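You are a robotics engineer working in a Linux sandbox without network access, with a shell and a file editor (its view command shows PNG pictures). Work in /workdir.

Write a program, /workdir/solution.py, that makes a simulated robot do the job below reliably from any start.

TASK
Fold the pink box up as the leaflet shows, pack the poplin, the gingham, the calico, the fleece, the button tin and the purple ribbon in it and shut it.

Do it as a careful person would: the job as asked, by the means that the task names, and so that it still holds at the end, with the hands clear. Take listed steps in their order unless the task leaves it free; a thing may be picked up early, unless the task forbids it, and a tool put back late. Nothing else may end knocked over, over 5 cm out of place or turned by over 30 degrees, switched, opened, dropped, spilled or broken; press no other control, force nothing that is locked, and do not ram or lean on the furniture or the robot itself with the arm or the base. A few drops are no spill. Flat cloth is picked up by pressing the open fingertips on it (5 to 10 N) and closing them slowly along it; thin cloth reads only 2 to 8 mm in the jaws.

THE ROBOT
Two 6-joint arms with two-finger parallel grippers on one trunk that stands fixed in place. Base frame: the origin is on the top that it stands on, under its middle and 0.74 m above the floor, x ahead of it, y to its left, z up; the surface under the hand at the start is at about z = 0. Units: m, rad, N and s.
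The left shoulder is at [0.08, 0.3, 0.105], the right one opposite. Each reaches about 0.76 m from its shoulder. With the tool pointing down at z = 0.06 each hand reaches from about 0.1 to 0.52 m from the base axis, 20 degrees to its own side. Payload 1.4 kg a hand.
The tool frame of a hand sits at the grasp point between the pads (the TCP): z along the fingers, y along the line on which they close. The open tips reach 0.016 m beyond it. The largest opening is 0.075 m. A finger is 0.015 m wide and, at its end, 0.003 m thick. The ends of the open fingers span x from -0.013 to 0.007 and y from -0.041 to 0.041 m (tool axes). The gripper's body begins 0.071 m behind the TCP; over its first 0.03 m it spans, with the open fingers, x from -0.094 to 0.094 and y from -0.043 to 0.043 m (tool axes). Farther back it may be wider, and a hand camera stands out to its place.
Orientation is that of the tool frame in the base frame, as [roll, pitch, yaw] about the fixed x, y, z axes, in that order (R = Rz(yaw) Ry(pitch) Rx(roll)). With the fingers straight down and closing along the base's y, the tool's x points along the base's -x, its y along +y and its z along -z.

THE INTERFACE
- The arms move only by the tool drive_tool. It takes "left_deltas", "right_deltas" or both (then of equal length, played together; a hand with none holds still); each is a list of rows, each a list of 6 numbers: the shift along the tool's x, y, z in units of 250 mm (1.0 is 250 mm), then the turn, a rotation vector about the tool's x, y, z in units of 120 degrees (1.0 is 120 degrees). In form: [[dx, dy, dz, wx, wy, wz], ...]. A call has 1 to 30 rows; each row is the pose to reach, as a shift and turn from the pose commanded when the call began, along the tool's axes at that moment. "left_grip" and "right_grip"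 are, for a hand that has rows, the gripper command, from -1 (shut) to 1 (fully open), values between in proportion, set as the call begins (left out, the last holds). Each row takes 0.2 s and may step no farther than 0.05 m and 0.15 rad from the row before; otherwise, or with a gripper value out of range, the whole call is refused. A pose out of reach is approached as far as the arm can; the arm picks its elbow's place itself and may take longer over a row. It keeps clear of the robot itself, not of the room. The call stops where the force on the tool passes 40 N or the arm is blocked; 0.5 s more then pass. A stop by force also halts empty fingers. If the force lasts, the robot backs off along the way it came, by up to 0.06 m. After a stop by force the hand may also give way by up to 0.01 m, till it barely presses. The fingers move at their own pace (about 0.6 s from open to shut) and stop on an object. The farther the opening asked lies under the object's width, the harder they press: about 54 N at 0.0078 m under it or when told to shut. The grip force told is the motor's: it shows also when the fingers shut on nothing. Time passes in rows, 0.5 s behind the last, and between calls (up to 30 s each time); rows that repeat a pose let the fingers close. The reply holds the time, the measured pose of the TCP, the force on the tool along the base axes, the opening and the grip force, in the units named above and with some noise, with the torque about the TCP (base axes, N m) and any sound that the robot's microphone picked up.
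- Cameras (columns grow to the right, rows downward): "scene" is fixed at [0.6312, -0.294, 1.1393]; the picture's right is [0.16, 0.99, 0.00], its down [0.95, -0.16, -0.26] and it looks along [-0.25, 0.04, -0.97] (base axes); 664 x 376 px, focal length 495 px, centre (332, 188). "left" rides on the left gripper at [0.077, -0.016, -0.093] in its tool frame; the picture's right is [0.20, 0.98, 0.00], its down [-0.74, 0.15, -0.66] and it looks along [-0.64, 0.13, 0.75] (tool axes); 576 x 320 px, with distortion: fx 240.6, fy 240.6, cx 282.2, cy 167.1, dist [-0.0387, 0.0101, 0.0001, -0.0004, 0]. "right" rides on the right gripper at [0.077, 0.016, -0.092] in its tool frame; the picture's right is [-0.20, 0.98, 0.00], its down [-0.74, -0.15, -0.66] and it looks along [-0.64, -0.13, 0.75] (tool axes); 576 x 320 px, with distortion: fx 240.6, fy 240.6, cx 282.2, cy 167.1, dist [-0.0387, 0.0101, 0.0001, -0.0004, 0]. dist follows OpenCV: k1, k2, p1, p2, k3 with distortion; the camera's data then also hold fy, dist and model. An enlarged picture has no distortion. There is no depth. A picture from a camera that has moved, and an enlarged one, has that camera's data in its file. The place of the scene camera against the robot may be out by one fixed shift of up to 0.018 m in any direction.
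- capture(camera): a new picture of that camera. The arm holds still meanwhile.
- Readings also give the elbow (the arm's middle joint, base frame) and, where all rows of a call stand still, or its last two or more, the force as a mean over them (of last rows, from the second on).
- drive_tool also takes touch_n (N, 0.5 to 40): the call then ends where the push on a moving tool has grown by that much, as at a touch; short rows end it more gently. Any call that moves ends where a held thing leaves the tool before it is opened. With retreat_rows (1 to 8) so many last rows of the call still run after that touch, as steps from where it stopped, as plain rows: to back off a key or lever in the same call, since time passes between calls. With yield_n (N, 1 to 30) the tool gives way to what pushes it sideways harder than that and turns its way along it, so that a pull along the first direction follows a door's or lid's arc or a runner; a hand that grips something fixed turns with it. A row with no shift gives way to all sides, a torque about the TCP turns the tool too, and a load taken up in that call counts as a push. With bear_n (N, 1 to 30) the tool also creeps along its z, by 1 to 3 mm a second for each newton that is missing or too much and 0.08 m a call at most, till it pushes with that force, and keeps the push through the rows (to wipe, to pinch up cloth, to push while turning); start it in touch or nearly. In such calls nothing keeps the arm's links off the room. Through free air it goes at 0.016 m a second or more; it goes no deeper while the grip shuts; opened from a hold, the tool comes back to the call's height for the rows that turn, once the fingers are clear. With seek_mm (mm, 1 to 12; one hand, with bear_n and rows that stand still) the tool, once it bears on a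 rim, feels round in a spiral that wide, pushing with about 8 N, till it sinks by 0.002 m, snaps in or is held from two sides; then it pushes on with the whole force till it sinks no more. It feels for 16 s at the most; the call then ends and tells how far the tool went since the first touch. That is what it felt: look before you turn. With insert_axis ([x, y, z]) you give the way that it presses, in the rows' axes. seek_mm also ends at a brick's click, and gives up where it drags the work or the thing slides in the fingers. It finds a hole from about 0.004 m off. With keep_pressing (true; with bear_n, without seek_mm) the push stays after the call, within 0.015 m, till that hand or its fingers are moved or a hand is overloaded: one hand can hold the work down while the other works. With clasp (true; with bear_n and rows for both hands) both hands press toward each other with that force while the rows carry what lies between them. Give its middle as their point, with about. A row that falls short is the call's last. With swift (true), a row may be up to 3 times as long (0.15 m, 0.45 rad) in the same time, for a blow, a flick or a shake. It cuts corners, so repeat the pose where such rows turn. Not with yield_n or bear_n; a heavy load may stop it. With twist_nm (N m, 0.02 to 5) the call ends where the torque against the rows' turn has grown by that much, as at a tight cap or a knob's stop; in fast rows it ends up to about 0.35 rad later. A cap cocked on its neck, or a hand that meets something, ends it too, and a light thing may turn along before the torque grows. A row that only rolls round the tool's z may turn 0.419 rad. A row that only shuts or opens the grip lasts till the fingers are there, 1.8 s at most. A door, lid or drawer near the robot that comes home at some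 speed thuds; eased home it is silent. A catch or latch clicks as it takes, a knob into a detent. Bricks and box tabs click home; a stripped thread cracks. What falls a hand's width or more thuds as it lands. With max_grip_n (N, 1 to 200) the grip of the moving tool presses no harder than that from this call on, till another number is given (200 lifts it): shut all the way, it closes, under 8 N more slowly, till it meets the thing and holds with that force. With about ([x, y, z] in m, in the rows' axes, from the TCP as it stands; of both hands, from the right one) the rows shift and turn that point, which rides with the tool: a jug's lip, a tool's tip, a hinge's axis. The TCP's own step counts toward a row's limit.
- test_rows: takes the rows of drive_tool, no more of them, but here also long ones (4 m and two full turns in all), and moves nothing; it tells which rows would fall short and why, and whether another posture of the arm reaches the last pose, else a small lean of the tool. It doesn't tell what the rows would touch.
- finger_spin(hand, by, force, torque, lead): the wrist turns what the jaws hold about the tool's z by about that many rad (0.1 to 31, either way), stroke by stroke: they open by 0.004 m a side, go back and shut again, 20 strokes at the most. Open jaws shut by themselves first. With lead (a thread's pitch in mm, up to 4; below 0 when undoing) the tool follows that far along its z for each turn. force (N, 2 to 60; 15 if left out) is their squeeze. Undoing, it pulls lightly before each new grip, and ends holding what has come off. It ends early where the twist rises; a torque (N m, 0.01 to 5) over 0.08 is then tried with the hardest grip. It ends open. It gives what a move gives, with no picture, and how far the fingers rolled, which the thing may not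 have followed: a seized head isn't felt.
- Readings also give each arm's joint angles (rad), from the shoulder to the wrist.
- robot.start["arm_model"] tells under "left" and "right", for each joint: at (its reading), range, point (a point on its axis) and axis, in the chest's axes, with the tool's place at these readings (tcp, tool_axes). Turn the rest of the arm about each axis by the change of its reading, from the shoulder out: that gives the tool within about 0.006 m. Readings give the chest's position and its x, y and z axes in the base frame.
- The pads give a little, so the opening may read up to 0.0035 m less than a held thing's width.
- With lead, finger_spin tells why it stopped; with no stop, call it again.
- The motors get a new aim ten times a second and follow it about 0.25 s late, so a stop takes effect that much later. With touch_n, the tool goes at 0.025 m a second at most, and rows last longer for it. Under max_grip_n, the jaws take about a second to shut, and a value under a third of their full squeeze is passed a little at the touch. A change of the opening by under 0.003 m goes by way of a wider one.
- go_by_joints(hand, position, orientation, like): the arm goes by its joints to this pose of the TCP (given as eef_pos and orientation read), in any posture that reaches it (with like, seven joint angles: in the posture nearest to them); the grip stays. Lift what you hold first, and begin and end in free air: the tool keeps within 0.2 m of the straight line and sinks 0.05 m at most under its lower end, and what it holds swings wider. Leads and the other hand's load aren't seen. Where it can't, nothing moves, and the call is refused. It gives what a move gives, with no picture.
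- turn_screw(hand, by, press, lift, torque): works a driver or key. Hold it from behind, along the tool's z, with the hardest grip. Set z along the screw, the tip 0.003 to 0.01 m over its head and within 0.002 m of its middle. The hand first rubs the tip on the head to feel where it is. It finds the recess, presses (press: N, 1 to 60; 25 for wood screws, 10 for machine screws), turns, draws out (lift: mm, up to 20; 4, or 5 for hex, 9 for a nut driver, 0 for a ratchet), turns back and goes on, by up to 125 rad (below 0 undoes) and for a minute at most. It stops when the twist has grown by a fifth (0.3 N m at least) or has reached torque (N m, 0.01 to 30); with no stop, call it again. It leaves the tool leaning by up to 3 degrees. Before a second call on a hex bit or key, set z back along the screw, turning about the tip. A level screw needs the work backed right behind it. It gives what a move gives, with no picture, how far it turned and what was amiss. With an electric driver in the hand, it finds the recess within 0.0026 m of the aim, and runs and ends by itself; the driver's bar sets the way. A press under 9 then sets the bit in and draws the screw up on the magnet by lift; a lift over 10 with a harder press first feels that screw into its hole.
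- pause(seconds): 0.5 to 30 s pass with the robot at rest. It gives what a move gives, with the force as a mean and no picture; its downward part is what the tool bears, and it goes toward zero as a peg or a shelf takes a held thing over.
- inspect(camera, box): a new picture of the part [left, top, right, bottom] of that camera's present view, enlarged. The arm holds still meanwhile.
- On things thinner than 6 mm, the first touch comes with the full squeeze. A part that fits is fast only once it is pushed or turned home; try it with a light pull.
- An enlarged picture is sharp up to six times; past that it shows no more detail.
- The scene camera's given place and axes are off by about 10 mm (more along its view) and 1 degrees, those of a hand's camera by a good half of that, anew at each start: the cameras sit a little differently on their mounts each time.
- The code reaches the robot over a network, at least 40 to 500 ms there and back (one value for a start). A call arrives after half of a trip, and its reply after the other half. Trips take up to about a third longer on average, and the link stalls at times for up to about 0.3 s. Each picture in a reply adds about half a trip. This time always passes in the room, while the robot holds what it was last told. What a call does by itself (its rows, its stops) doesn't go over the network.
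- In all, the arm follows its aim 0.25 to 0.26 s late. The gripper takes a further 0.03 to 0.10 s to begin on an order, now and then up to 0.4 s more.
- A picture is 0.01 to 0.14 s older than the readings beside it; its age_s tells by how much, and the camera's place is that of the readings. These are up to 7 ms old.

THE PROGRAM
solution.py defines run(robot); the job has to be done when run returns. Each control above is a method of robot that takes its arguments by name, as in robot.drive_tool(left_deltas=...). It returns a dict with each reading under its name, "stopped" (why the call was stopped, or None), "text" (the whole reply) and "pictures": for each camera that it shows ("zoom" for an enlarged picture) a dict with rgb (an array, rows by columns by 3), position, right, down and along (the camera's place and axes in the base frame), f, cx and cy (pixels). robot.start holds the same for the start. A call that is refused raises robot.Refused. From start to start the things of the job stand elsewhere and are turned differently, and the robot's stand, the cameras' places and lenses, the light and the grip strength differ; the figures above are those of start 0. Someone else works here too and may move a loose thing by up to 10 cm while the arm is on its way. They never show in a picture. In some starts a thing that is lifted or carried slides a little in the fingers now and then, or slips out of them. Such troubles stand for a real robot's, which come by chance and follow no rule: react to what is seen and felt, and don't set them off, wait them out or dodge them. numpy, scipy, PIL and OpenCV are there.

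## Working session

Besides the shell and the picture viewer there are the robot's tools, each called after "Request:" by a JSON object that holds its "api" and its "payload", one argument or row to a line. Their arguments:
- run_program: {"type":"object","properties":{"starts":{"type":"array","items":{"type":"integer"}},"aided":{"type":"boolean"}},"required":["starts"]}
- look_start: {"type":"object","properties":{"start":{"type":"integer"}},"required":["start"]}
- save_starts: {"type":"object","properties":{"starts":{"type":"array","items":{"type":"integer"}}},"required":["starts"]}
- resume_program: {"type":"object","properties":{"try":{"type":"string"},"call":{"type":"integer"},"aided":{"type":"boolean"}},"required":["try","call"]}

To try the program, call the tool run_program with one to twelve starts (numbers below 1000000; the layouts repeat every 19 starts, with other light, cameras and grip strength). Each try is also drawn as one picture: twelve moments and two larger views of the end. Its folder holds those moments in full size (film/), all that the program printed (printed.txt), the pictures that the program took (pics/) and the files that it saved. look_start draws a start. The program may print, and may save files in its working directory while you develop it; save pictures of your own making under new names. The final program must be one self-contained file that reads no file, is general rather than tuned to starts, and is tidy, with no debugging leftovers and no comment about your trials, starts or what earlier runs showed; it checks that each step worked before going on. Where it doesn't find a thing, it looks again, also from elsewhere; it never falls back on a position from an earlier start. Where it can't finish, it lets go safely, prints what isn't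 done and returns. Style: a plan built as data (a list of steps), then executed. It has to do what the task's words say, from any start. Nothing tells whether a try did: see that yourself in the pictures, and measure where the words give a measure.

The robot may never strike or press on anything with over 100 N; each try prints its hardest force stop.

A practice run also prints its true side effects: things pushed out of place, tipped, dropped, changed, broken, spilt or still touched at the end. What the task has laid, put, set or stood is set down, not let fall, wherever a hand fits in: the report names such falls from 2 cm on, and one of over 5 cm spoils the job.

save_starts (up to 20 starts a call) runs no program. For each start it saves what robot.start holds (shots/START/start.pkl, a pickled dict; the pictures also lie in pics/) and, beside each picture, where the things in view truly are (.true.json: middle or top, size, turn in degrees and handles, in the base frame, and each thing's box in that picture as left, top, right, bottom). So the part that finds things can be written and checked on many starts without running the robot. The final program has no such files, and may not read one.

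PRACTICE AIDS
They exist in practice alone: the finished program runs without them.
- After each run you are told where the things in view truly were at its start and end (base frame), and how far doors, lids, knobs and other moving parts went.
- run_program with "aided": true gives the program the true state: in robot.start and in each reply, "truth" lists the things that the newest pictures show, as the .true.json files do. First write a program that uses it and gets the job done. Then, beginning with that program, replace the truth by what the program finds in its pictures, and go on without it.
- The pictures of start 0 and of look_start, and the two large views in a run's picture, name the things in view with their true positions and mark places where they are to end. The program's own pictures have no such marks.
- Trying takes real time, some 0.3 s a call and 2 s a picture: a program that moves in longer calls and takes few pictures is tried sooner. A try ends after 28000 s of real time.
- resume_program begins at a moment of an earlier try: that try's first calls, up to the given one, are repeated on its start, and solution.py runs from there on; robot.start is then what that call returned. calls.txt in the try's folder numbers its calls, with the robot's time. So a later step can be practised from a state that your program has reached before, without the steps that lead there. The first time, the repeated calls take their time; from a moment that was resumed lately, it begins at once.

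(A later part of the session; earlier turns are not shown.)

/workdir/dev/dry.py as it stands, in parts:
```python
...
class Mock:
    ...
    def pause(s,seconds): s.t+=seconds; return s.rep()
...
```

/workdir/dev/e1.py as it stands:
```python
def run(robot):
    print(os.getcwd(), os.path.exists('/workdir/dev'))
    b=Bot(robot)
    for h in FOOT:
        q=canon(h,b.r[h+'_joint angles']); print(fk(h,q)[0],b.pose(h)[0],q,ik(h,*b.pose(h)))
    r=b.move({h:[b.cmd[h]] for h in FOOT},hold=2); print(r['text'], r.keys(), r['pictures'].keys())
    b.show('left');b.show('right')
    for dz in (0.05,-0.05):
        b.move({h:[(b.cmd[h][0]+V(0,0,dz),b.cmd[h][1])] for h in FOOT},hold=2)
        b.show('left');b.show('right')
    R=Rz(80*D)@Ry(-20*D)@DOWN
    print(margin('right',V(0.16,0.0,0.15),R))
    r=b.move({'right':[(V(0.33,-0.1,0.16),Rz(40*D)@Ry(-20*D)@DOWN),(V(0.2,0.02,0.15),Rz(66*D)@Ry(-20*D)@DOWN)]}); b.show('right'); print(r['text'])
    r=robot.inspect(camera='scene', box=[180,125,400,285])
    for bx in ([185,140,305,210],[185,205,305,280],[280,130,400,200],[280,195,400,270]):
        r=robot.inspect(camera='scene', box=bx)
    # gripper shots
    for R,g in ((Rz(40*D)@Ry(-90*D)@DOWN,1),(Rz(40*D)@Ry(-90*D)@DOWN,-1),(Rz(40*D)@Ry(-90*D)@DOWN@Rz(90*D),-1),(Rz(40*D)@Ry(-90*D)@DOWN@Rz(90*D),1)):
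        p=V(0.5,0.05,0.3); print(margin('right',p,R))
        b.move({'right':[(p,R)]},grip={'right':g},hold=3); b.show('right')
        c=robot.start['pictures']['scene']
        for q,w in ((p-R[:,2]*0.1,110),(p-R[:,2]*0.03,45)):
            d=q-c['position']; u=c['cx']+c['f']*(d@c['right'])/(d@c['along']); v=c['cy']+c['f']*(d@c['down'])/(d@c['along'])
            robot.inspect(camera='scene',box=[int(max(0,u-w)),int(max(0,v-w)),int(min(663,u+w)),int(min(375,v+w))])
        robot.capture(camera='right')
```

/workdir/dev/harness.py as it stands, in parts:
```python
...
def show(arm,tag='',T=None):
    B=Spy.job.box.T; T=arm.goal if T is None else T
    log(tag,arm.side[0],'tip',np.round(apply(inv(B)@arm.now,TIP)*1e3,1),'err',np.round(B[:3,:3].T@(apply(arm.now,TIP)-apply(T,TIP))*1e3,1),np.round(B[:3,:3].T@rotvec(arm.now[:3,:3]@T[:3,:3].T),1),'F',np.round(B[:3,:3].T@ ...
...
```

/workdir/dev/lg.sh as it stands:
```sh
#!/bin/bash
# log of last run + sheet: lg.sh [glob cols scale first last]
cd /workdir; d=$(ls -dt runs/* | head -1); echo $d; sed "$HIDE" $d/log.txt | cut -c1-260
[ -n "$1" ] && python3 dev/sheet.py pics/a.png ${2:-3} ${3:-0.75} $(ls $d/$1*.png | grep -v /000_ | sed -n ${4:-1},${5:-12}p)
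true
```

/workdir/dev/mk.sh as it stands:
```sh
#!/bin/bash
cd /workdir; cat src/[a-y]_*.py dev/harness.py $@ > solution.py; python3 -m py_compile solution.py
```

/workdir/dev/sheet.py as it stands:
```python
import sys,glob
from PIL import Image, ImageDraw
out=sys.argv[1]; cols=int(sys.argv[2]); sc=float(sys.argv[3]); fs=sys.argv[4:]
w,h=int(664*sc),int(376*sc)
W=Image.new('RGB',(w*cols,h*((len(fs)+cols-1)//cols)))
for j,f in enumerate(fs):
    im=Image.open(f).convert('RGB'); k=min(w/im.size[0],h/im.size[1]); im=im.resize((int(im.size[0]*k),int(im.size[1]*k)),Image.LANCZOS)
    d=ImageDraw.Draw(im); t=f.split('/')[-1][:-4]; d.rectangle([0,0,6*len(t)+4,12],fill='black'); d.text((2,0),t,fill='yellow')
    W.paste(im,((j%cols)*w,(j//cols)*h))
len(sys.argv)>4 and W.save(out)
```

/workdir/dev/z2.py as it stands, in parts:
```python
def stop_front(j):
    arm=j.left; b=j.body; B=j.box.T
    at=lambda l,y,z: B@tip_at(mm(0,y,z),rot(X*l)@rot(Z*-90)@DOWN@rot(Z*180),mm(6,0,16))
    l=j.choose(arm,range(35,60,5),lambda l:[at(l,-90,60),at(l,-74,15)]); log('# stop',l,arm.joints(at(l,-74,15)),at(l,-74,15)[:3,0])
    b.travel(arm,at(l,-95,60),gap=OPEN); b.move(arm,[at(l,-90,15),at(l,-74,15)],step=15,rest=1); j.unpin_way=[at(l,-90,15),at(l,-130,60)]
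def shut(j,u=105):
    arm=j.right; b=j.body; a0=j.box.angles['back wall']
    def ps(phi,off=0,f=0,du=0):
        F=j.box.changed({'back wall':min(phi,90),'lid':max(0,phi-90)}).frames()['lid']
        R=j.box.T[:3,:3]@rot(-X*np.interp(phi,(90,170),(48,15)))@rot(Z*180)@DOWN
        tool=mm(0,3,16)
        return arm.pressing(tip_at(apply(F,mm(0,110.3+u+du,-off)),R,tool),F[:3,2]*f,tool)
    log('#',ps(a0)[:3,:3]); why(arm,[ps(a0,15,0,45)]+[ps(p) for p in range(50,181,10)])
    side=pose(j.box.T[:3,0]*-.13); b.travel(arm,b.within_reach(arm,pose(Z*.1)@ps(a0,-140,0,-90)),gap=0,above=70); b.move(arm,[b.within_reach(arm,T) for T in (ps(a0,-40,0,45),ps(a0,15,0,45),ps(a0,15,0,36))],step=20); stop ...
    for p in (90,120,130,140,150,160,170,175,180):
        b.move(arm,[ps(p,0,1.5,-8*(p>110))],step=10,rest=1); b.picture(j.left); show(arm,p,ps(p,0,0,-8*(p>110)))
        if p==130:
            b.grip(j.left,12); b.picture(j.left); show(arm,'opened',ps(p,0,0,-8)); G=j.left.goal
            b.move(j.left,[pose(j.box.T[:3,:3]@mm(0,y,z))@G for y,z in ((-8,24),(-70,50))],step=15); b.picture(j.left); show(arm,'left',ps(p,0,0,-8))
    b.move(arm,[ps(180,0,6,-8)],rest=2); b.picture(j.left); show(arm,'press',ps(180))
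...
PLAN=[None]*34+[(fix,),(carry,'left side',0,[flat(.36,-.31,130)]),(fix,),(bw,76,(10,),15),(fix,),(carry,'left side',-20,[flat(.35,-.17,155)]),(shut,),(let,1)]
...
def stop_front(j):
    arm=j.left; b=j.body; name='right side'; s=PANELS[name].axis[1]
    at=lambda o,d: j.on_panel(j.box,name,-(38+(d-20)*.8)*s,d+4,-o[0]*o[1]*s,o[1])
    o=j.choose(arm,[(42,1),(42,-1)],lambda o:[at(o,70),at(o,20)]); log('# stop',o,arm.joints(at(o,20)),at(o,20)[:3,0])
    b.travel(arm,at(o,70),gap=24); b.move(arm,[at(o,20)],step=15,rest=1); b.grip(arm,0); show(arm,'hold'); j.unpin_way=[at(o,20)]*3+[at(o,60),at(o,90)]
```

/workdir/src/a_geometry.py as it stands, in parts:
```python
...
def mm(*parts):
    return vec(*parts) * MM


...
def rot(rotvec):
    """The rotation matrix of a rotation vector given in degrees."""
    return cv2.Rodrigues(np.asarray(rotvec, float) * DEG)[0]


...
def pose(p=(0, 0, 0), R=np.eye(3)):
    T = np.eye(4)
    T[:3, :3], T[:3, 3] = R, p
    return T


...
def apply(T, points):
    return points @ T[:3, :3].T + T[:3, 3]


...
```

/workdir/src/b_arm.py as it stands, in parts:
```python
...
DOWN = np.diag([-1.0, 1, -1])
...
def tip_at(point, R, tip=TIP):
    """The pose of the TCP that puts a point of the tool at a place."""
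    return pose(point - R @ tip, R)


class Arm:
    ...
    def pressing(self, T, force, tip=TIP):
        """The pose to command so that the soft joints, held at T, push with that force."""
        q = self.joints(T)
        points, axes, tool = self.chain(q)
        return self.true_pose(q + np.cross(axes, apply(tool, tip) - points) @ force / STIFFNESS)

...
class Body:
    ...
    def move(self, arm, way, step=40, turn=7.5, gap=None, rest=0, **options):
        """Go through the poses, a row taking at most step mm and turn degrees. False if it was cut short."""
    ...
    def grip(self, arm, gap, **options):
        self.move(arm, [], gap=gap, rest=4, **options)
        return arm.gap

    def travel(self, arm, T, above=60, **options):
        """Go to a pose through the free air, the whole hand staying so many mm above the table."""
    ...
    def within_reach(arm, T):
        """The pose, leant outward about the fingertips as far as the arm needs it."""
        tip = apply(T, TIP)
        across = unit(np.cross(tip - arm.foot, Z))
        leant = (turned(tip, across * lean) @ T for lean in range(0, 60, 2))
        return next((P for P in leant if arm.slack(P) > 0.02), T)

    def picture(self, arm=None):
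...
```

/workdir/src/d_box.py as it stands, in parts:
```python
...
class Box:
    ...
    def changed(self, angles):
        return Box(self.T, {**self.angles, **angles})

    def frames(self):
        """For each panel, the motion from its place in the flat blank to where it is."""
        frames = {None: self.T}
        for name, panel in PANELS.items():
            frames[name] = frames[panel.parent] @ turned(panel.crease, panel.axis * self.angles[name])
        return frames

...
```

View /workdir/pics/a.png

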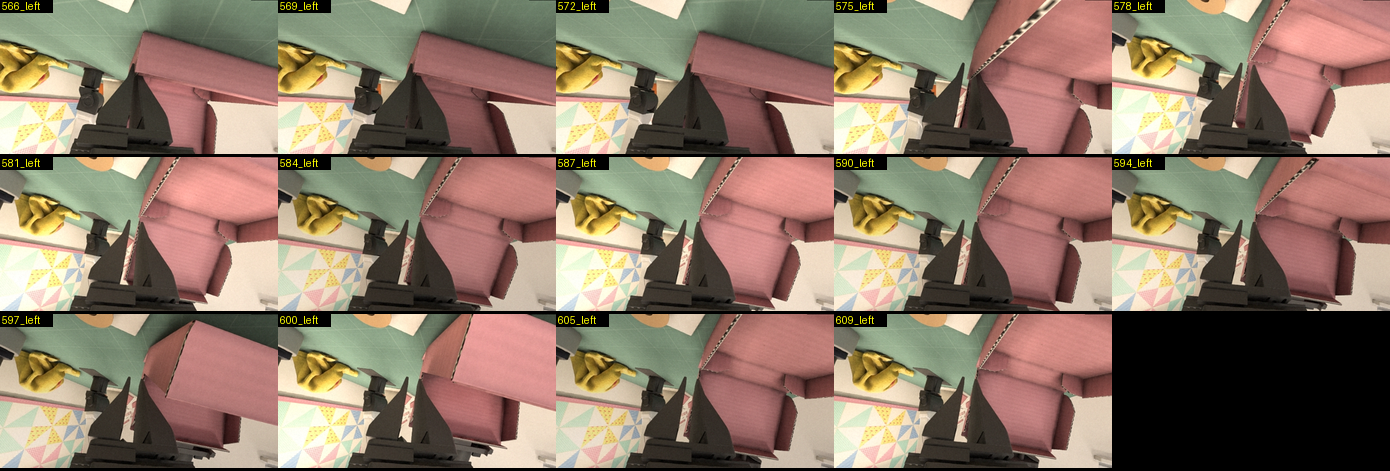

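```bash
cd /workdir && cat >> dev/z2.py <<'E'
def shut(j):
    arm=j.right; b=j.body; a0=j.box.angles['back wall']
    def ps(phi,g,off=0,du=0,f=0,fr=0,fy=0):
        F=j.box.changed({'back wall':min(phi,90),'lid':max(0,phi-90)}).frames()['lid']
        R=j.box.T[:3,:3]@rot(-X*np.interp(phi,(92,130),(48,10)))@rot(Z*180)@DOWN
        tool=mm(0,-g/2,16)
        return arm.pressing(tip_at(apply(F,mm(0,233+du,-off)),R,tool),F[:3,2]*f-F[:3,1]*fr-j.box.T[:3,1]*fy,tool)
    b.travel(arm,b.within_reach(arm,pose(Z*.1)@ps(a0,0,-140,-108)),gap=70,above=70); b.move(arm,[b.within_reach(arm,T) for T in (ps(a0,70,-40,27),ps(a0,70,12,27),ps(a0,70,12,15))],step=20)
    stop_front(j)
    b.move(arm,[b.within_reach(arm,T) for T in [ps(a0,70,12,-8),ps(50,70,0,-8)]]+[ps(p,70,0,-4,1) for p in (60,75,90,100)],step=15,rest=1); b.picture(arm); show(arm,100,ps(100,70,0,-4))
    b.move(arm,[ps(100,70,0,0,1.3)],rest=1)
    for g in (55,40,27,15): b.move(arm,[ps(100,g,0,0,1.3)],gap=g,rest=1)
    b.move(arm,[ps(105,15,0,0,1.3,4)],step=4,rest=1); b.picture(arm); show(arm,'notch',ps(105,15))
    b.grip(j.left,12); G=j.left.goal; b.picture(j.left); show(arm,'opened',ps(105,15))
    b.move(j.left,[pose(j.box.T[:3,:3]@mm(x,y,z))@G for x,y,z in ((0,-8,24),(-50,-90,50))],step=15)
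    for p,fr,fy in ((120,3,0),(132,2,.5),(142,1.3,.8),(155,.7,.8),(163,.3,.8),(170,0,.8),(175,0,.8),(180,0,.8)):
        b.move(arm,[ps(p,15,0,0,1.4,fr,fy)],step=8,rest=1); b.picture(j.left); b.picture(arm); show(arm,p,ps(p,15))
    b.move(arm,[ps(180,15,0,0,7)],rest=2); b.picture(j.left); show(arm,'press',ps(180,15))
PLAN[40]=(shut,)
E
dev/mk.sh dev/y[1-6].py dev/z[12].py && python3 dev/dry.py 038 490 | tail -2
```

```text
== done 40 shut call 555 t 1011.2
== done 41 let call 565 t 1046.0
```

Request:
{"api": "resume_program", "payload": {
  "try": "038_start15",
  "call": 490,
  "aided": true
}}

```text
start 15: the program ran to its end; ended at 1026 s after 66 calls; force stops 2, the hardest at 51 N; side effects: kit box lid is still touched; kit box flap is still touched; picture: runs/042_start15/film.png
truly, at the start (base frame, m): pink box middle [0.313, -0.298, 0.002], turned 84.0 degrees; poplin middle [0.279, 0.215, 0.016], turned -35.0 degrees; gingham middle [0.367, 0.146, 0.016], turned -40.0 degrees; calico middle [0.231, 0.153, 0.016], turned -41.0 degrees; fleece middle [0.32, 0.084, 0.016], turned -36.0 degrees; button tin middle [0.189, 0.087, 0.017], turned -38.0 degrees; purple ribbon middle [0.268, 0.026, 0.017], turned -38.0 degrees; pink box front wall middle [0.404, -0.308, 0.002], turned to -0.0 degrees (shut 90.0, open 0.0); pink box wall top middle [0.426, -0.311, 0.002], turned to -0.0 degrees (shut 90.0, open 0.0); pink box inner wall middle [0.448, -0.313, 0.002], turned to 0.0 degrees (shut 90.0, open 0.0); pink box right front ear middle [0.418, -0.188, 0.002], turned to 0.0 degrees (shut 90.0, open 0.0); pink box left front ear middle [0.391, -0.429, 0.002], turned to 0.0 degrees (shut 90.0, open 0.0); pink box right side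 middle [0.326, -0.178, 0.002], turned to 0.0 degrees (shut 90.0, open 0.0); pink box left side middle [0.299, -0.418, 0.002], turned to 0.0 degrees (shut 90.0, open 0.0); pink box back wall middle [0.222, -0.288, 0.002], turned to -0.0 degrees (shut 90.0, open 0.0); pink box right back ear middle [0.236, -0.168, 0.002], turned to 0.0 degrees (shut 90.0, open 0.0)
truly, at the end (base frame, m): pink box middle [0.348, -0.169, 0.002], turned 154.0 degrees; poplin middle [0.279, 0.215, 0.016], turned -35.0 degrees; gingham middle [0.367, 0.146, 0.016], turned -40.0 degrees; calico middle [0.231, 0.153, 0.016], turned -41.0 degrees; button tin middle [0.189, 0.087, 0.017], turned -38.0 degrees; purple ribbon middle [0.268, 0.026, 0.017], turned -38.0 degrees; pink box lid flap middle [0.364, -0.135, 0.12], turned to 88.8 degrees (shut 90.0, open 0.0); pink box lid middle [0.339, -0.189, 0.086], turned to 46.4 degrees (shut 90.0, open 0.0); pink box wall top middle [0.378, -0.107, 0.041], turned to 81.9 degrees (shut 90.0, open 0.0); pink box front wall middle [0.379, -0.104, 0.021], turned to 89.3 degrees (shut 90.0, open 0.0); pink box inner wall middle [0.376, -0.11, 0.022], turned to 97.0 degrees (shut 90.0, open 0.0); pink box right lid wing middle [0.253, -0.135, 0.077], turned to 75.0 degrees (shut 90.0, open 0.0); pink box left lid wing middle [0.431, -0.22, 0.077], turned to 89.4 degrees (shut 90.0, open 0.0); pink box back wall middle [0.317, -0.233, 0.021], turned to 90.6 degrees (shut 90.0, open 0.0); pink box right side middle [0.256, -0.124, 0.021], turned to 88.0 degrees (shut 90.0, open 0.0); pink box left side middle [0.439, -0.212, 0.021], turned to 91.9 degrees (shut 90.0, open 0.0)
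truly, parts that move: pink box front wall turns from 90 (shut) to 0 (open) degrees: -0 at the start, -0 to 89.3 on the way, 89.3 at the end; pink box wall top turns from 90 (shut) to 0 (open) degrees: -0 at the start, -0 to 81.9 on the way, 81.9 at the end; pink box inner wall turns from 90 (shut) to 0 (open) degrees: 0 at the start, 0 to 97 on the way, 97 at the end; pink box right front ear turns from 90 (shut) to 0 (open) degrees: 0 at the start, 0 to 0 on the way, 0 at the end; pink box left front ear turns from 90 (shut) to 0 (open) degrees: 0 at the start, 0 to 89.5 on the way, 89.5 at the end; pink box right side turns from 90 (shut) to 0 (open) degrees: 0 at the start, 0 to 92 on the way, 88 at the end; pink box left side turns from 90 (shut) to 0 (open) degrees: 0 at the start, 0 to 92 on the way, 91.9 at the end; pink box back wall turns from 90 (shut) to 0 (open) degrees: -0 at the start, -0 to 91.4 on the way, 90.6 at the end
```

```bash
cd /workdir && HIDE='s/ \(FW\|WT\|IW\|.FE\|.S\)[0-9]\S*//g;/^#/d;/^ \[/d' dev/lg.sh 'pics/*t' 5 0.42 1 25
```

```text
runs/042_start15
resumed 038_start15/state_953.3_0.446.pkl 953.3
hold l tip [ 96.7 -37.5  29. ] err [-3.   0.5  3.6] [ 0.2  0.8 -0.4] F [ 1.2 -0.4  0.7] M [0.12 0.21 0.06] gap 2.1 T[[0.356, -0.173, 0.003] 154.0 1] RBE88 RW88 FL88
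100 r tip [ -0.8  25.6 179. ] err [-0.8 -0.  -0.9] [-0.1  0.   0.1] F [ 0.5  0.7 -0.4] M [-0.01 -0.02 -0.01] gap 70.4 T[[0.357, -0.174, 0.003] 154.0 1] RBE90 BW91 LID10 LW89 RW88 FL88
notch r tip [ -0.1  35.6 162.8] err [-0.1  0.5 -0.6] [-0.1 -0.4 -0.3] F [0.3 0.4 2.8] M [-0.11 -0.02 -0.02] gap 14.7 T[[0.357, -0.174, 0.002] 154.0 0] RBE90 BW91 LID15 LW89 RW88 FL94
opened r tip [ -0.   35.8 162.6] err [-0.   0.6 -0.8] [-0.1 -0.4 -0.3] F [0.5 0.2 2.8] M [-0.05 -0.   -0.04] gap 14.7 T[[0.359, -0.173, 0.002] 154.0 0] RBE90 BW91 LID14 LW89 RW88 FL94
120 r tip [  0.1   4.6 149.4] err [ 0.1  0.1 -0.4] [-0.5 -0.2 -0.3] F [0.3 0.4 2. ] M [-0.05 -0.   -0.01] gap 15.0 T[[0.359, -0.171, 0.002] 154.0 0] RBE90 BW91 LID28 LW89 RW88 FL96
132 r tip [  0.1 -17.4 133.5] err [ 0.1 -0.6 -0.2] [-0.3 -0.2 -0.1] F [0.7 1.1 1.1] M [-0.02 -0.03 -0.02] gap 14.7 T[[0.359, -0.171, 0.002] 154.0 0] BW91 LID41 LW89 RW88 FL95
142 r tip [  0.3 -25.4 126.1] err [0.3 6.1 7.9] [-0.2  0.  -0.3] F [0.3 3.5 4.7] M [-0.02 -0.01 -0.01] gap 14.7 T[[0.359, -0.171, 0.002] 154.0 0] BW91 LID45 LW89 RW87 FL91
155 r tip [  1.  -30.2 123.4] err [ 1.  16.2 28.7] [-0.   0.6 -0.3] F [-1.6  5.6 15. ] M [ 0.3  -0.07  0.02] gap 15.0 T[[0.36, -0.169, 0.002] 154.0 0] BW91 LID46 LW89 RW77 FL90
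163 r tip [  1.1 -32.2 121.8] err [ 1.1 20.5 42.9] [-0.1  1.1 -0.6] F [-2.2  8.4 24.1] M [ 0.34 -0.06  0.05] gap 15.0 T[[0.36, -0.169, 0.002] 154.0 0] BW91 LID46 LW89 RW75 FL89
170 r tip [  1.8 -32.5 116.8] err [ 1.8 23.8 52.5] [-0.4  1.4 -0.8] F [-2.5 10.6 28.9] M [ 0.43 -0.09  0.07] gap 15.2 T[[0.36, -0.169, 0.002] 154.0 0] RBE102 BW91 LID46 LW89 RW75 FL89
175 r tip [  2.4 -32.6 115.9] err [ 2.4 25.3 62.2] [-0.7  1.6 -0.7] F [-2.2 11.9 34.1] M [ 0.46 -0.13  0.05] gap 15.2 T[[0.36, -0.168, 0.002] 154.0 0] RBE105 BW91 LID46 LW89 RW75 FL89
STOP 547 stopped in row 2 (right hand): the force on the tool passed its limit at 42 N (the readings are from after the stop); the commanded pose is now the me
180 r tip [  5.3 -27.7 125.4] err [ 5.3 30.7 82.4] [-0.8  1.6 -0.6] F [-0.1  1.2  3.5] M [ 0.1  -0.04  0.04] gap 14.7 T[[0.356, -0.168, 0.002] 154.0 0] BW91 LID46 LW89 RW75 FL89
STOP 552 stopped in row 4 (right hand): the force on the tool passed its limit at 51 N (the readings are from after the stop); the commanded pose is now the me
press r tip [ 11.4 -24.3 124.8] err [11.4 34.1 81.8] [-0.7  0.6 -0.7] F [0.1 2.1 5. ] M [ 0.03 -0.04  0.  ] gap 14.7 T[[0.348, -0.169, 0.002] 154.0 0] BW91 LID46 LW89 RW75 FL89
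== done 40 shut call 555 t 1024.1
Trace move:raise Failed(f"a place is out of the {arm.side} arm's reach") < let:b.move(arm,[pose(Z*.08)@arm.goal],step=10); b.picture(j.left); seen(j, 
 <run_path>.Failed: a place is out of the right arm's reach
```

View /workdir/pics/a.png

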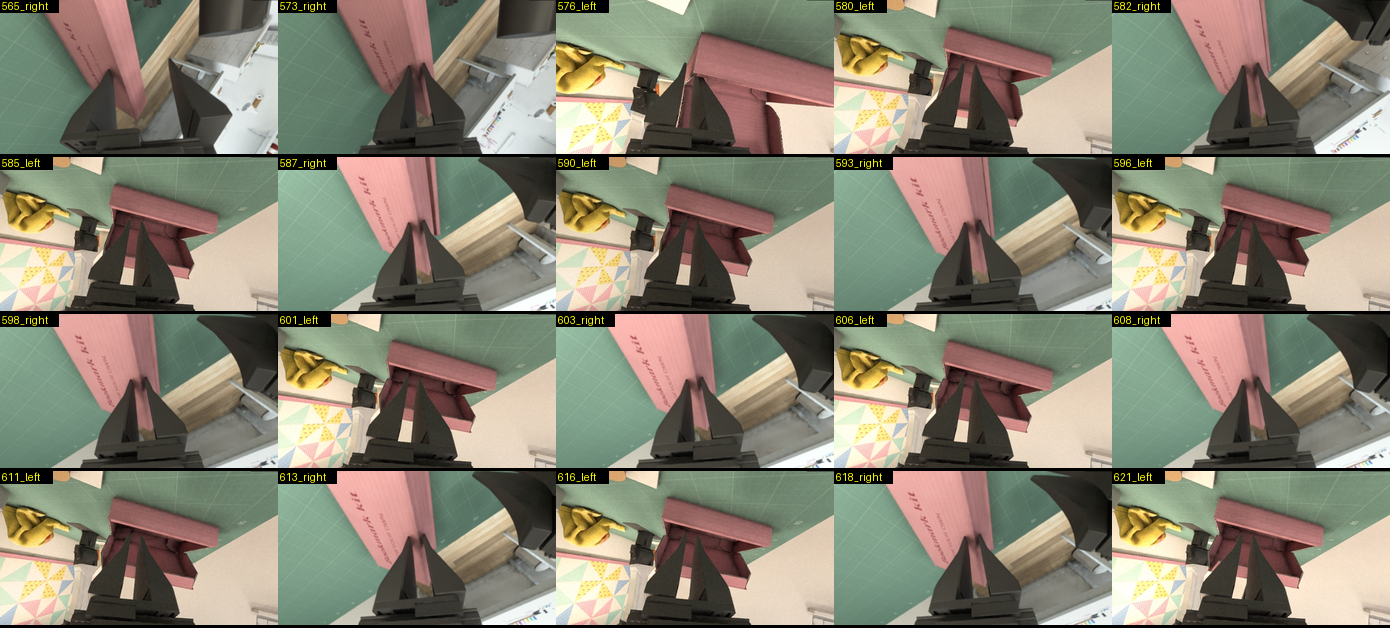

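```bash
cd /workdir && cat >> dev/z2.py <<'E'
PLAN[38]=(lambda j:j.box.angles.update({'left side':84}),)
PLAN[40]=(lambda j:(j.box.angles.update({'right side':84}),shut(j)),)
E
python3 - <<'E'
import sys; sys.path.insert(0,'/workdir/dev'); from ed import sub
f='/workdir/dev/z2.py'
sub(f,"b.picture(j.left); b.picture(arm); show(arm,p,ps(p,15))","b.picture(j.left); b.picture(arm); show(arm,p,ps(p,15))\n        if arm.force[2]>12: return")
sub(f,"b.move(arm,[pose(Z*.08)@arm.goal],step=10)","b.move(arm,[b.within_reach(arm,pose(Z*.07)@arm.now)],step=10)")
E
dev/mk.sh dev/y[1-6].py dev/z[12].py && python3 dev/dry.py 038 478 | tail -1
```

```text
== done 41 let call 564 t 1042.7
```

Request:
{"api": "resume_program", "payload": {
  "try": "038_start15",
  "call": 478,
  "aided": true
}}

```text
start 15: the program ran to its end; ended at 1061 s after 83 calls; force stops 0; side effects: kit box lid is still touched; picture: runs/043_start15/film.png
truly, at the start (base frame, m): pink box middle [0.313, -0.298, 0.002], turned 84.0 degrees; poplin middle [0.279, 0.215, 0.016], turned -35.0 degrees; gingham middle [0.367, 0.146, 0.016], turned -40.0 degrees; calico middle [0.231, 0.153, 0.016], turned -41.0 degrees; fleece middle [0.32, 0.084, 0.016], turned -36.0 degrees; button tin middle [0.189, 0.087, 0.017], turned -38.0 degrees; purple ribbon middle [0.268, 0.026, 0.017], turned -38.0 degrees; pink box front wall middle [0.404, -0.308, 0.002], turned to -0.0 degrees (shut 90.0, open 0.0); pink box wall top middle [0.426, -0.311, 0.002], turned to -0.0 degrees (shut 90.0, open 0.0); pink box inner wall middle [0.448, -0.313, 0.002], turned to 0.0 degrees (shut 90.0, open 0.0); pink box right front ear middle [0.418, -0.188, 0.002], turned to 0.0 degrees (shut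 90.0, open 0.0); pink box left front ear middle [0.391, -0.429, 0.002], turned to 0.0 degrees (shut 90.0, open 0.0); pink box right side middle [0.326, -0.178, 0.002], turned to 0.0 degrees (shut 90.0, open 0.0); pink box left side middle [0.299, -0.418, 0.002], turned to 0.0 degrees (shut 90.0, open 0.0); pink box back wall middle [0.222, -0.288, 0.002], turned to -0.0 degrees (shut 90.0, open 0.0); pink box right back ear middle [0.236, -0.168, 0.002], turned to 0.0 degrees (shut 90.0, open 0.0)
truly, at the end (base frame, m): pink box middle [0.372, -0.128, 0.002], turned 161.0 degrees; poplin middle [0.279, 0.215, 0.016], turned -35.0 degrees; gingham middle [0.367, 0.146, 0.016], turned -40.0 degrees; button tin middle [0.189, 0.087, 0.017], turned -38.0 degrees; purple ribbon middle [0.268, 0.026, 0.017], turned -38.0 degrees; pink box lid flap middle [0.378, -0.109, 0.127], turned to 88.6 degrees (shut 90.0, open 0.0); pink box wall top middle [0.393, -0.063, 0.041], turned to 82.3 degrees (shut 90.0, open 0.0); pink box lid middle [0.36, -0.163, 0.088], turned to 58.1 degrees (shut 90.0, open 0.0); pink box front wall middle [0.394, -0.06, 0.021], turned to 89.3 degrees (shut 90.0, open 0.0); pink box inner wall middle [0.392, -0.066, 0.022], turned to 96.6 degrees (shut 90.0, open 0.0); pink box left lid wing middle [0.456, -0.182, 0.08], turned to 89.1 degrees (shut 90.0, open 0.0); pink box right lid wing middle [0.271, -0.12, 0.08], turned to 88.3 degrees (shut 90.0, open 0.0); pink box right side middle [0.275, -0.095, 0.021], turned to 88.4 degrees (shut 90.0, open 0.0); pink box back wall middle [0.347, -0.201, 0.02], turned to 74.5 degrees (shut 90.0, open 0.0); pink box left side middle [0.468, -0.16, 0.021], turned to 89.7 degrees (shut 90.0, open 0.0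); pink box left back ear middle [0.425, -0.218, 0.021], turned to 88.3 degrees (shut 90.0, open 0.0)
truly, parts that move: pink box front wall turns from 90 (shut) to 0 (open) degrees: -0 at the start, -0 to 89.3 on the way, 89.3 at the end; pink box wall top turns from 90 (shut) to 0 (open) degrees: -0 at the start, -0 to 82.3 on the way, 82.3 at the end; pink box inner wall turns from 90 (shut) to 0 (open) degrees: 0 at the start, 0 to 97 on the way, 96.6 at the end; pink box right front ear turns from 90 (shut) to 0 (open) degrees: 0 at the start, 0 to 0 on the way, 0 at the end; pink box left front ear turns from 90 (shut) to 0 (open) degrees: 0 at the start, 0 to 89.5 on the way, 89.5 at the end; pink box right side turns from 90 (shut) to 0 (open) degrees: 0 at the start, 0 to 90.8 on the way, 88.4 at the end; pink box left side turns from 90 (shut) to 0 (open) degrees: 0 at the start, 0 to 92 on the way, 89.7 at the end; pink box back wall turns from 90 (shut) to 0 (open) degrees: -0 at the start, -0 to 90.6 on the way, 74.5 at the end
```

```bash
cd /workdir && HIDE='s/ \(FW\|WT\|IW\|.FE\)[0-9]\S*//g;/^#/d;/^ \[/d' dev/lg.sh 'pics/*' 4 0.5 12 27
```

```text
runs/043_start15
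resumed 038_start15/state_938.5_0.4093.pkl 938.5
== done 38 <lambda> call 479 t 939.5
shut r tip [-103.5  -20.2   18.6] err [-0.4 -0.2  1.2] [-0.1 -0.2  0.2] F [ 0.9  0.6 -0.1] M [0.01 0.02 0.  ] gap 2.1 T[[0.358, -0.311, 0.012] 129.0 6] LS90 LBE84 RBE88 BW35 LW89
 fit 489 E[[ 351.45 -168.64   -0.2 ] 156.0 350] LS91~2 RS99 LBE84~3 RBE88~3 BW32 LW89~3 RW91~2 FL92~3 | T[[0.353, -0.17, 0.002] 155.0 0] LS90 LBE84 RBE88 BW34 LW89
== done 39 carry call 490 t 954.4
hold l tip [103.4 -38.3  25.8] err [-0.6 -0.3  0.5] [ 0.1  0.3 -0.1] F [-1.1  0.   0.8] M [-0.09 -0.05 -0.02] gap 2.1 T[[0.353, -0.169, 0.012] 155.0 6] RS89 LW89 RW88 FL88
100 r tip [ -0.8  26.9 179.6] err [-0.8  1.2 -0.3] [-0.2 -0.1 -0.3] F [ 0.3  1.3 -0.5] M [ 0.05  0.03 -0.  ] gap 70.4 T[[0.354, -0.169, 0.012] 156.0 6] LS90 RS89 BW91 LID10 LW89 RW88 FL88
notch r tip [ -4.3  33.  166.6] err [-4.3 -2.1  3.2] [-1.2  1.1 -0.5] F [-0.2  0.3  3.5] M [-0.08  0.01  0.  ] gap 14.7 T[[0.354, -0.169, 0.007] 156.0 3] LS90 RS88 BW91 LID16 LW89 RW88 FL100
opened r tip [ -4.7  35.2 164.3] err [-4.7  0.1  0.9] [-0.3  1.1 -0.6] F [-0.   0.4  3.1] M [-0.02 -0.02  0.01] gap 14.7 T[[0.352, -0.157, 0.002] 156.0 0] LS90 RS88 RBE90 BW90 LID10 LW89 RW88 FL98
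120 r tip [ -4.3   2.8 152.1] err [-4.3 -1.7  2.3] [-1.2  0.8 -0.4] F [-0.7 -0.4  4. ] M [-0.04 -0.03  0.01] gap 14.7 T[[0.352, -0.157, 0.002] 156.0 0] RS88 LBE90 BW91 LID26 LW89 RW88 FL98
132 r tip [ -3.9 -21.8 135.2] err [-3.9 -5.1  1.5] [-1.6  1.   0. ] F [0.2 0.5 1.5] M [0.   0.02 0.01] gap 14.7 T[[0.352, -0.157, 0.002] 156.0 0] RS88 BW91 LID39 LW89 RW88 FL97
142 r tip [ -3.2 -36.3 121.6] err [-3.2 -4.8  3.4] [-1.6  0.6 -0. ] F [-0.5 -0.1  2.3] M [ 0.02 -0.    0.02] gap 14.5 T[[0.352, -0.157, 0.002] 156.0 0] LS90 RS88 BW91 LID49 LW89 RW88 FL91
155 r tip [ -3.1 -51.8  97.6] err [-3.1 -5.5  2.8] [-1.6  0.4  0. ] F [-0.7 -0.2  1.8] M [ 0.01 -0.04  0.01] gap 14.5 T[[0.351, -0.157, 0.002] 156.0 0] LS90 RS88 BW91 LID62 LW89 RW88 FL89
163 r tip [ -3.  -57.5  82.7] err [-3.  -4.8  3.9] [-1.8  0.4  0.1] F [-0.6  0.1  1.7] M [ 0.02 -0.04  0.04] gap 14.5 T[[0.351, -0.158, 0.002] 156.0 0] LS90 RS88 BW91 LID70 LW89 RW88 FL89
170 r tip [ -2.7 -61.2  71.4] err [-2.7 -4.9  7.1] [-1.8  0.5  0.1] F [-0.9  0.2  4.3] M [ 0.08 -0.01  0.03] gap 14.5 T[[0.351, -0.157, 0.002] 156.0 0] LS90 RS88 BW91 LID75 LW89 RW88 FL89
175 r tip [ -2.6 -61.4  70.8] err [-2.6 -3.6 17.1] [-2.1  0.6  0.1] F [-1.9  0.7  9.9] M [ 0.15 -0.05  0.02] gap 14.5 T[[0.351, -0.157, 0.002] 156.0 0] LS90 RS88 BW91 LID75 LW89 RW88 FL89
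180 r tip [ -2.5 -61.6  69.9] err [-2.5 -3.1 26.9] [-2.6  1.  -0. ] F [-1.3  2.9 13.8] M [ 0.23 -0.04  0.04] gap 14.5 T[[0.351, -0.157, 0.002] 156.0 0] LS90 RS88 BW91 LID75 LW89 RW88 FL89
== done 40 <lambda> call 551 t 1022.6
free T[[0.372, -0.128, 0.002] 161.0 0] LS90 RS88 LBE88 BW75 LID58 LW89 RW88 FL89
30 s T[[0.372, -0.128, 0.002] 161.0 0] LS90 RS88 LBE88 BW74 LID58 LW89 RW88 FL89
== done 41 let call 561 t 1061.2
```

View /workdir/pics/a.png

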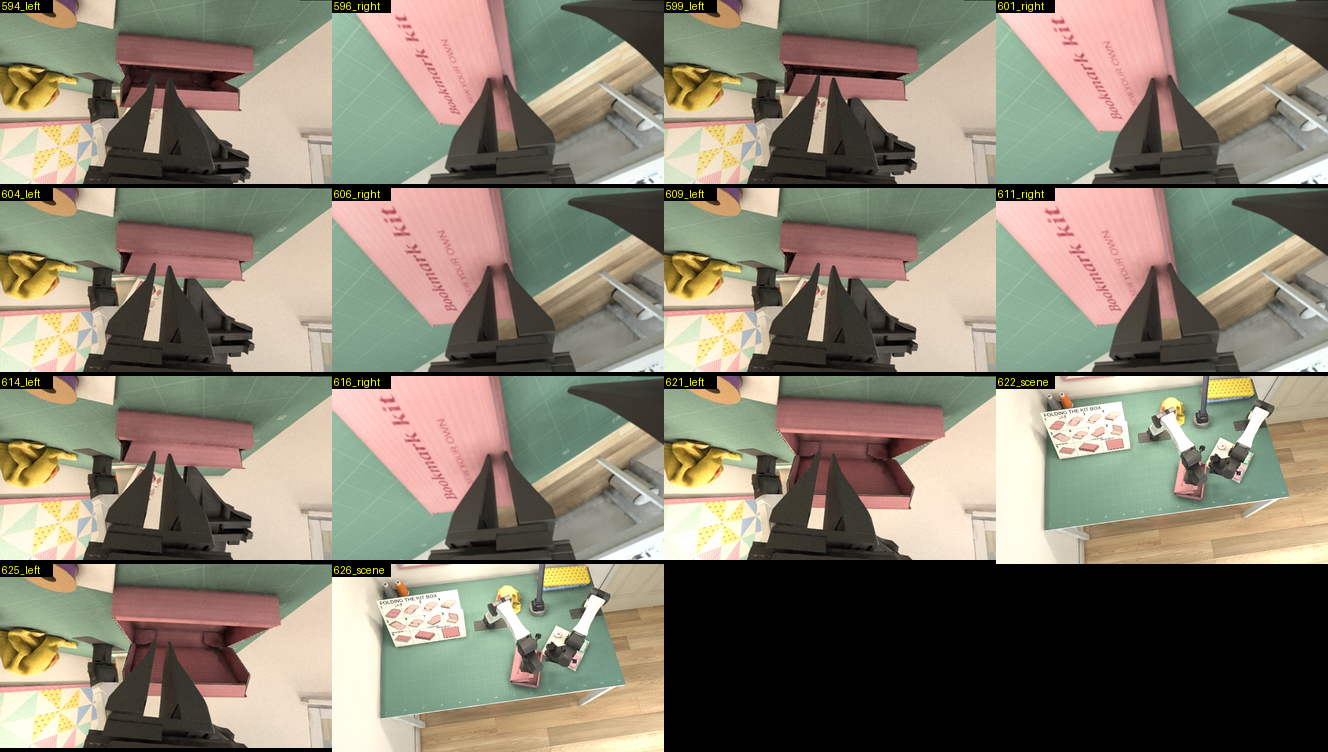

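```bash
cd /workdir && python3 - <<'E'
import sys; sys.path.insert(0,'/workdir/dev'); from ed import sub
f='/workdir/dev/z2.py'
sub(f,"b.grip(arm,0); show(arm,'hold');","b.grip(arm,0); j.box.angles[name]=89; b.move(arm,[at(o,20)],rest=1); show(arm,'hold');")
sub(f,"((120,3,0),(132,2,.5),(142,1.3,.8),(155,.7,.8),(163,.3,.8),(170,0,.8),(175,0,.8),(180,0,.8))","((120,3,0),(132,2,.3),(142,1.5,.3),(155,1.2,-.5),(163,1.2,-1.2),(168,1.2,-1.2),(174,1,-.5),(180,0,0))")
sub(f,"b.picture(j.left); b.picture(arm); show(arm,p,","b.picture(j.left); show(arm,p,")
E
dev/mk.sh dev/y[1-6].py dev/z[12].py && python3 dev/dry.py 043 490 | tail -1
```

```text
== done 41 let call 549 t 1042.9
```

Request:
{"api": "resume_program", "payload": {
  "try": "043_start15",
  "call": 490,
  "aided": true
}}

```text
start 15: the program ran to its end; ended at 1052 s after 56 calls; force stops 0; side effects: kit box lid is still touched; kit box flap is still touched; picture: runs/044_start15/film.png
truly, at the start (base frame, m): pink box middle [0.313, -0.298, 0.002], turned 84.0 degrees; poplin middle [0.279, 0.215, 0.016], turned -35.0 degrees; gingham middle [0.367, 0.146, 0.016], turned -40.0 degrees; calico middle [0.231, 0.153, 0.016], turned -41.0 degrees; fleece middle [0.32, 0.084, 0.016], turned -36.0 degrees; button tin middle [0.189, 0.087, 0.017], turned -38.0 degrees; purple ribbon middle [0.268, 0.026, 0.017], turned -38.0 degrees; pink box front wall middle [0.404, -0.308, 0.002], turned to -0.0 degrees (shut 90.0, open 0.0); pink box wall top middle [0.426, -0.311, 0.002], turned to -0.0 degrees (shut 90.0, open 0.0); pink box inner wall middle [0.448, -0.313, 0.002], turned to 0.0 degrees (shut 90.0, open 0.0); pink box right front ear middle [0.418, -0.188, 0.002],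 turned to 0.0 degrees (shut 90.0, open 0.0); pink box left front ear middle [0.391, -0.429, 0.002], turned to 0.0 degrees (shut 90.0, open 0.0); pink box right side middle [0.326, -0.178, 0.002], turned to 0.0 degrees (shut 90.0, open 0.0); pink box left side middle [0.299, -0.418, 0.002], turned to 0.0 degrees (shut 90.0, open 0.0); pink box back wall middle [0.222, -0.288, 0.002], turned to -0.0 degrees (shut 90.0, open 0.0); pink box right back ear middle [0.236, -0.168, 0.002], turned to 0.0 degrees (shut 90.0, open 0.0)
truly, at the end (base frame, m): pink box middle [0.373, -0.125, 0.002], turned 155.0 degrees; poplin middle [0.279, 0.215, 0.016], turned -35.0 degrees; gingham middle [0.367, 0.146, 0.016], turned -40.0 degrees; calico middle [0.231, 0.153, 0.016], turned -41.0 degrees; button tin middle [0.189, 0.087, 0.017], turned -38.0 degrees; purple ribbon middle [0.268, 0.026, 0.017], turned -38.0 degrees; pink box lid flap middle [0.377, -0.116, 0.134], turned to 88.6 degrees (shut 90.0, open 0.0); pink box lid middle [0.355, -0.164, 0.091], turned to 56.5 degrees (shut 90.0, open 0.0); pink box wall top middle [0.402, -0.063, 0.041], turned to 84.2 degrees (shut 90.0, open 0.0); pink box front wall middle [0.403, -0.06, 0.021], turned to 89.2 degrees (shut 90.0, open 0.0); pink box inner wall middle [0.4, -0.066, 0.022], turned to 94.7 degrees (shut 90.0, open 0.0); pink box right lid wing middle [0.272, -0.111, 0.084], turned to 88.3 degrees (shut 90.0, open 0.0); pink box right side middle [0.28, -0.082, 0.021], turned to 88.6 degrees (shut 90.0, open 0.0); pink box left lid wing middle [0.448, -0.193, 0.084], turned to 89.1 degrees (shut 90.0, open 0.0); pink box back wall middle [0.34, -0.196, 0.02], turned to 71.4 degrees (shut 90.0, open 0.0); pink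 box right back ear middle [0.272, -0.154, 0.021], turned to 88.5 degrees (shut 90.0, open 0.0)
truly, parts that move: pink box front wall turns from 90 (shut) to 0 (open) degrees: -0 at the start, -0 to 89.3 on the way, 89.2 at the end; pink box wall top turns from 90 (shut) to 0 (open) degrees: -0 at the start, -0 to 84.2 on the way, 84.2 at the end; pink box inner wall turns from 90 (shut) to 0 (open) degrees: 0 at the start, 0 to 97 on the way, 94.7 at the end; pink box right front ear turns from 90 (shut) to 0 (open) degrees: 0 at the start, 0 to 0 on the way, 0 at the end; pink box left front ear turns from 90 (shut) to 0 (open) degrees: 0 at the start, 0 to 89.5 on the way, 89.5 at the end; pink box right side turns from 90 (shut) to 0 (open) degrees: 0 at the start, 0 to 90.8 on the way, 88.6 at the end; pink box left side turns from 90 (shut) to 0 (open) degrees: 0 at the start, 0 to 92 on the way, 89.8 at the end; pink box back wall turns from 90 (shut) to 0 (open) degrees: -0 at the start, -0 to 90.7 on the way, 71.4 at the end
```

```bash
cd /workdir && HIDE='s/ \(FW\|WT\|IW\|.FE\)[0-9]\S*//g;/^#/d;/^ \[/d;s/ M \[[^]]*\]//' dev/lg.sh 'pics/*' 4 0.5 9 16
```

```text
runs/044_start15
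resumed 043_start15/state_954.4_0.4556.pkl 954.4
hold l tip [101.3 -38.   26.6] err [-0.6  0.   1.1] [0.2 0.5 0.2] F [ 1.5  0.2 -0.1] gap 2.1 T[[0.352, -0.171, 0.003] 155.0 1] RS89 BW34 LW89 FL88
100 r tip [ -0.7  26.2 178.4] err [-0.7  0.5 -1.4] [ 0.2 -0.1 -0.1] F [ 0.5  1.  -0.7] gap 70.4 T[[0.353, -0.171, 0.003] 156.0 1] RS89 LBE90 BW91 LID10 LW89 FL88
notch r tip [ -0.3  36.  162.3] err [-0.3  0.9 -1.1] [-0.2 -0.2 -0.3] F [0.1 0.5 2.7] gap 14.7 T[[0.353, -0.17, 0.002] 156.0 0] RS89 LBE90 BW91 LID15 LW89 FL91
opened r tip [ -0.3  36.  162.3] err [-0.3  0.8 -1.1] [-0.2 -0.2 -0.3] F [0.4 0.5 3.1] gap 14.7 T[[0.353, -0.17, 0.002] 156.0 0] RS89 LBE90 RBE90 BW91 LID15 LW89 RW88 FL92
120 r tip [ -0.5   5.7 148.4] err [-0.5  1.2 -1.4] [ 0.  -0.  -0.4] F [0.1 0.3 2. ] gap 14.7 T[[0.353, -0.17, 0.002] 156.0 0] RS89 BW91 LID30 LW89 RW88 FL92
132 r tip [ -0.2 -15.8 132.2] err [-0.2  1.  -1.5] [ 0.1 -0.3 -0.1] F [0.7 0.6 0.6] gap 14.7 T[[0.353, -0.17, 0.002] 156.0 0] RS89 BW91 LID42 LW89 RW88 FL92
142 r tip [ -0.  -28.2 119.7] err [-0.   3.4  1.4] [ 0.5 -0.2 -0.1] F [-0.1  0.4  1.3] gap 14.5 T[[0.353, -0.17, 0.002] 156.0 0] RS89 BW91 LID50 LW89 RW88 FL89
155 r tip [ -0.4 -41.2  95.7] err [-0.5  5.2  0.9] [ 0.5 -0.4 -0.6] F [-0.3  0.   1.6] gap 14.5 T[[0.353, -0.17, 0.002] 156.0 0] LS90 RS89 LID63 LW89 RW88 FL89
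163 r tip [  0.1 -43.6  79.3] err [0.  9.  0.5] [ 1.3 -0.3 -0.5] F [-0.4 -0.3  1.7] gap 14.5 T[[0.351, -0.173, 0.002] 156.0 0] LS90 RS89 LID71 LW89 RW88 FL89
168 r tip [  0.8 -44.7  70.6] err [ 0.7 10.7  2.2] [ 1.8 -0.  -0.5] F [-0.5  0.2  3.6] gap 14.5 T[[0.351, -0.174, 0.002] 156.0 0] LS90 RS89 LID75 LW89 RW88 FL89
174 r tip [  1.3 -45.5  69.9] err [ 1.3 12.1 14.1] [ 1.5 -0.3 -0.5] F [-1.   1.4 10.2] gap 14.5 T[[0.351, -0.174, 0.002] 156.0 0] LS90 RS89 LID75 LW89 RW88 FL89
180 r tip [  1.4 -46.5  69.1] err [ 1.4 12.  26. ] [ 0.8  0.2 -0.5] F [-1.7  3.8 15.7] gap 14.7 T[[0.351, -0.174, 0.002] 156.0 0] LS90 RS89 LID75 LW89 RW88 FL89
== done 40 <lambda> call 536 t 1013.8
free T[[0.372, -0.126, 0.002] 155.0 0] RS89 RBE89 BW71 LID57 LW89 RW88 FL89
30 s T[[0.373, -0.125, 0.002] 155.0 0] RS89 RBE88 BW71 LID57 LW89 RW88 FL89
== done 41 let call 546 t 1052.4
```

View /workdir/pics/a.png

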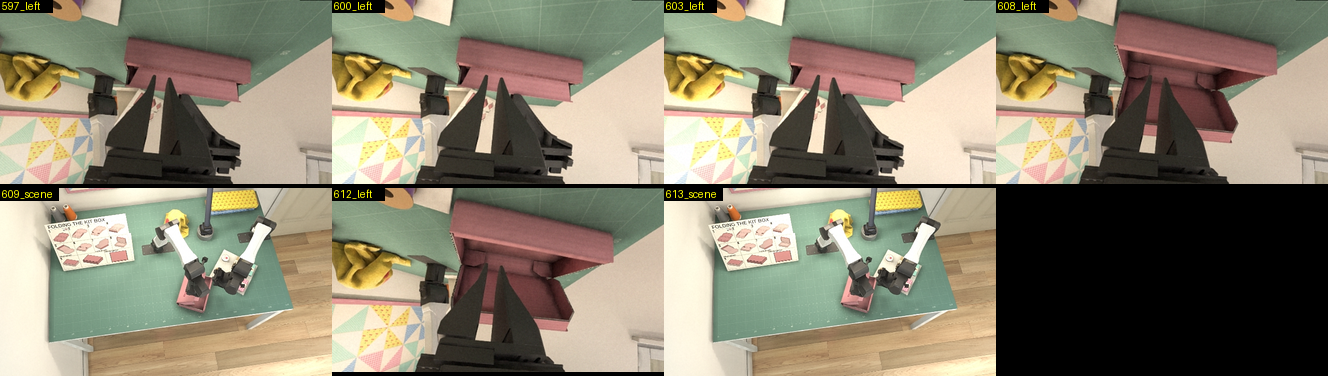

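```bash
cd /workdir && python3 - <<'E'
import sys; sys.path.insert(0,'/workdir/dev'); from ed import sub
f='/workdir/dev/z2.py'
sub(f,"""    b.move(arm,[b.within_reach(arm,T) for T in [ps(a0,70,12,-8),ps(50,70,0,-8)]]+[ps(p,70,0,-4,1) for p in (60,75,90,100)],step=15,rest=1); b.picture(arm); show(arm,100,ps(100,70,0,-4))
    b.move(arm,[ps(100,70,0,0,1.3)],rest=1)
    for g in (55,40,27,15): b.move(arm,[ps(100,g,0,0,1.3)],gap=g,rest=1)
""","""    b.move(arm,[b.within_reach(arm,T) for T in [ps(a0,70,12,-10),ps(50,70,0,-10)]]+[ps(p,70,0,-10,1) for p in (60,75,90)],step=15,rest=1)
    for g in (55,42): b.move(arm,[ps(90,g,0,-10,1.3)],gap=g,rest=1)
    for p,g,fr in ((88,30,2),(80,25,2),(70,20,1),(60,15,0),(52,9,0)): b.move(arm,[ps(p,g,0,-10,1,fr)],gap=g,rest=1); b.picture(arm); b.picture(j.left); show(arm,g,ps(p,g,0,-10))
    b.robot.pause(seconds=10)
    for p,g in ((60,15),(70,20),(80,26),(90,40)): b.move(arm,[ps(p,g,0,-10,1)],gap=g,rest=1)
    b.move(arm,[ps(100,40,0,0,1.3,-1)],rest=1); b.picture(j.left); show(arm,'up',ps(100,40))
    for g in (27,15): b.move(arm,[ps(100,g,0,0,1.3)],gap=g,rest=1)
""")
sub(f,"(155,1.2,-.5),(163,1.2,-1.2),(168,1.2,-1.2),(174,1,-.5),(180,0,0))","(155,.8,0),(163,.5,0),(168,.5,0),(174,.3,0),(180,0,0))")
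E
dev/mk.sh dev/y[1-6].py dev/z[12].py && python3 dev/dry.py 043 490 | tail -1
```

```text
== done 41 let call 579 t 1067.4
```

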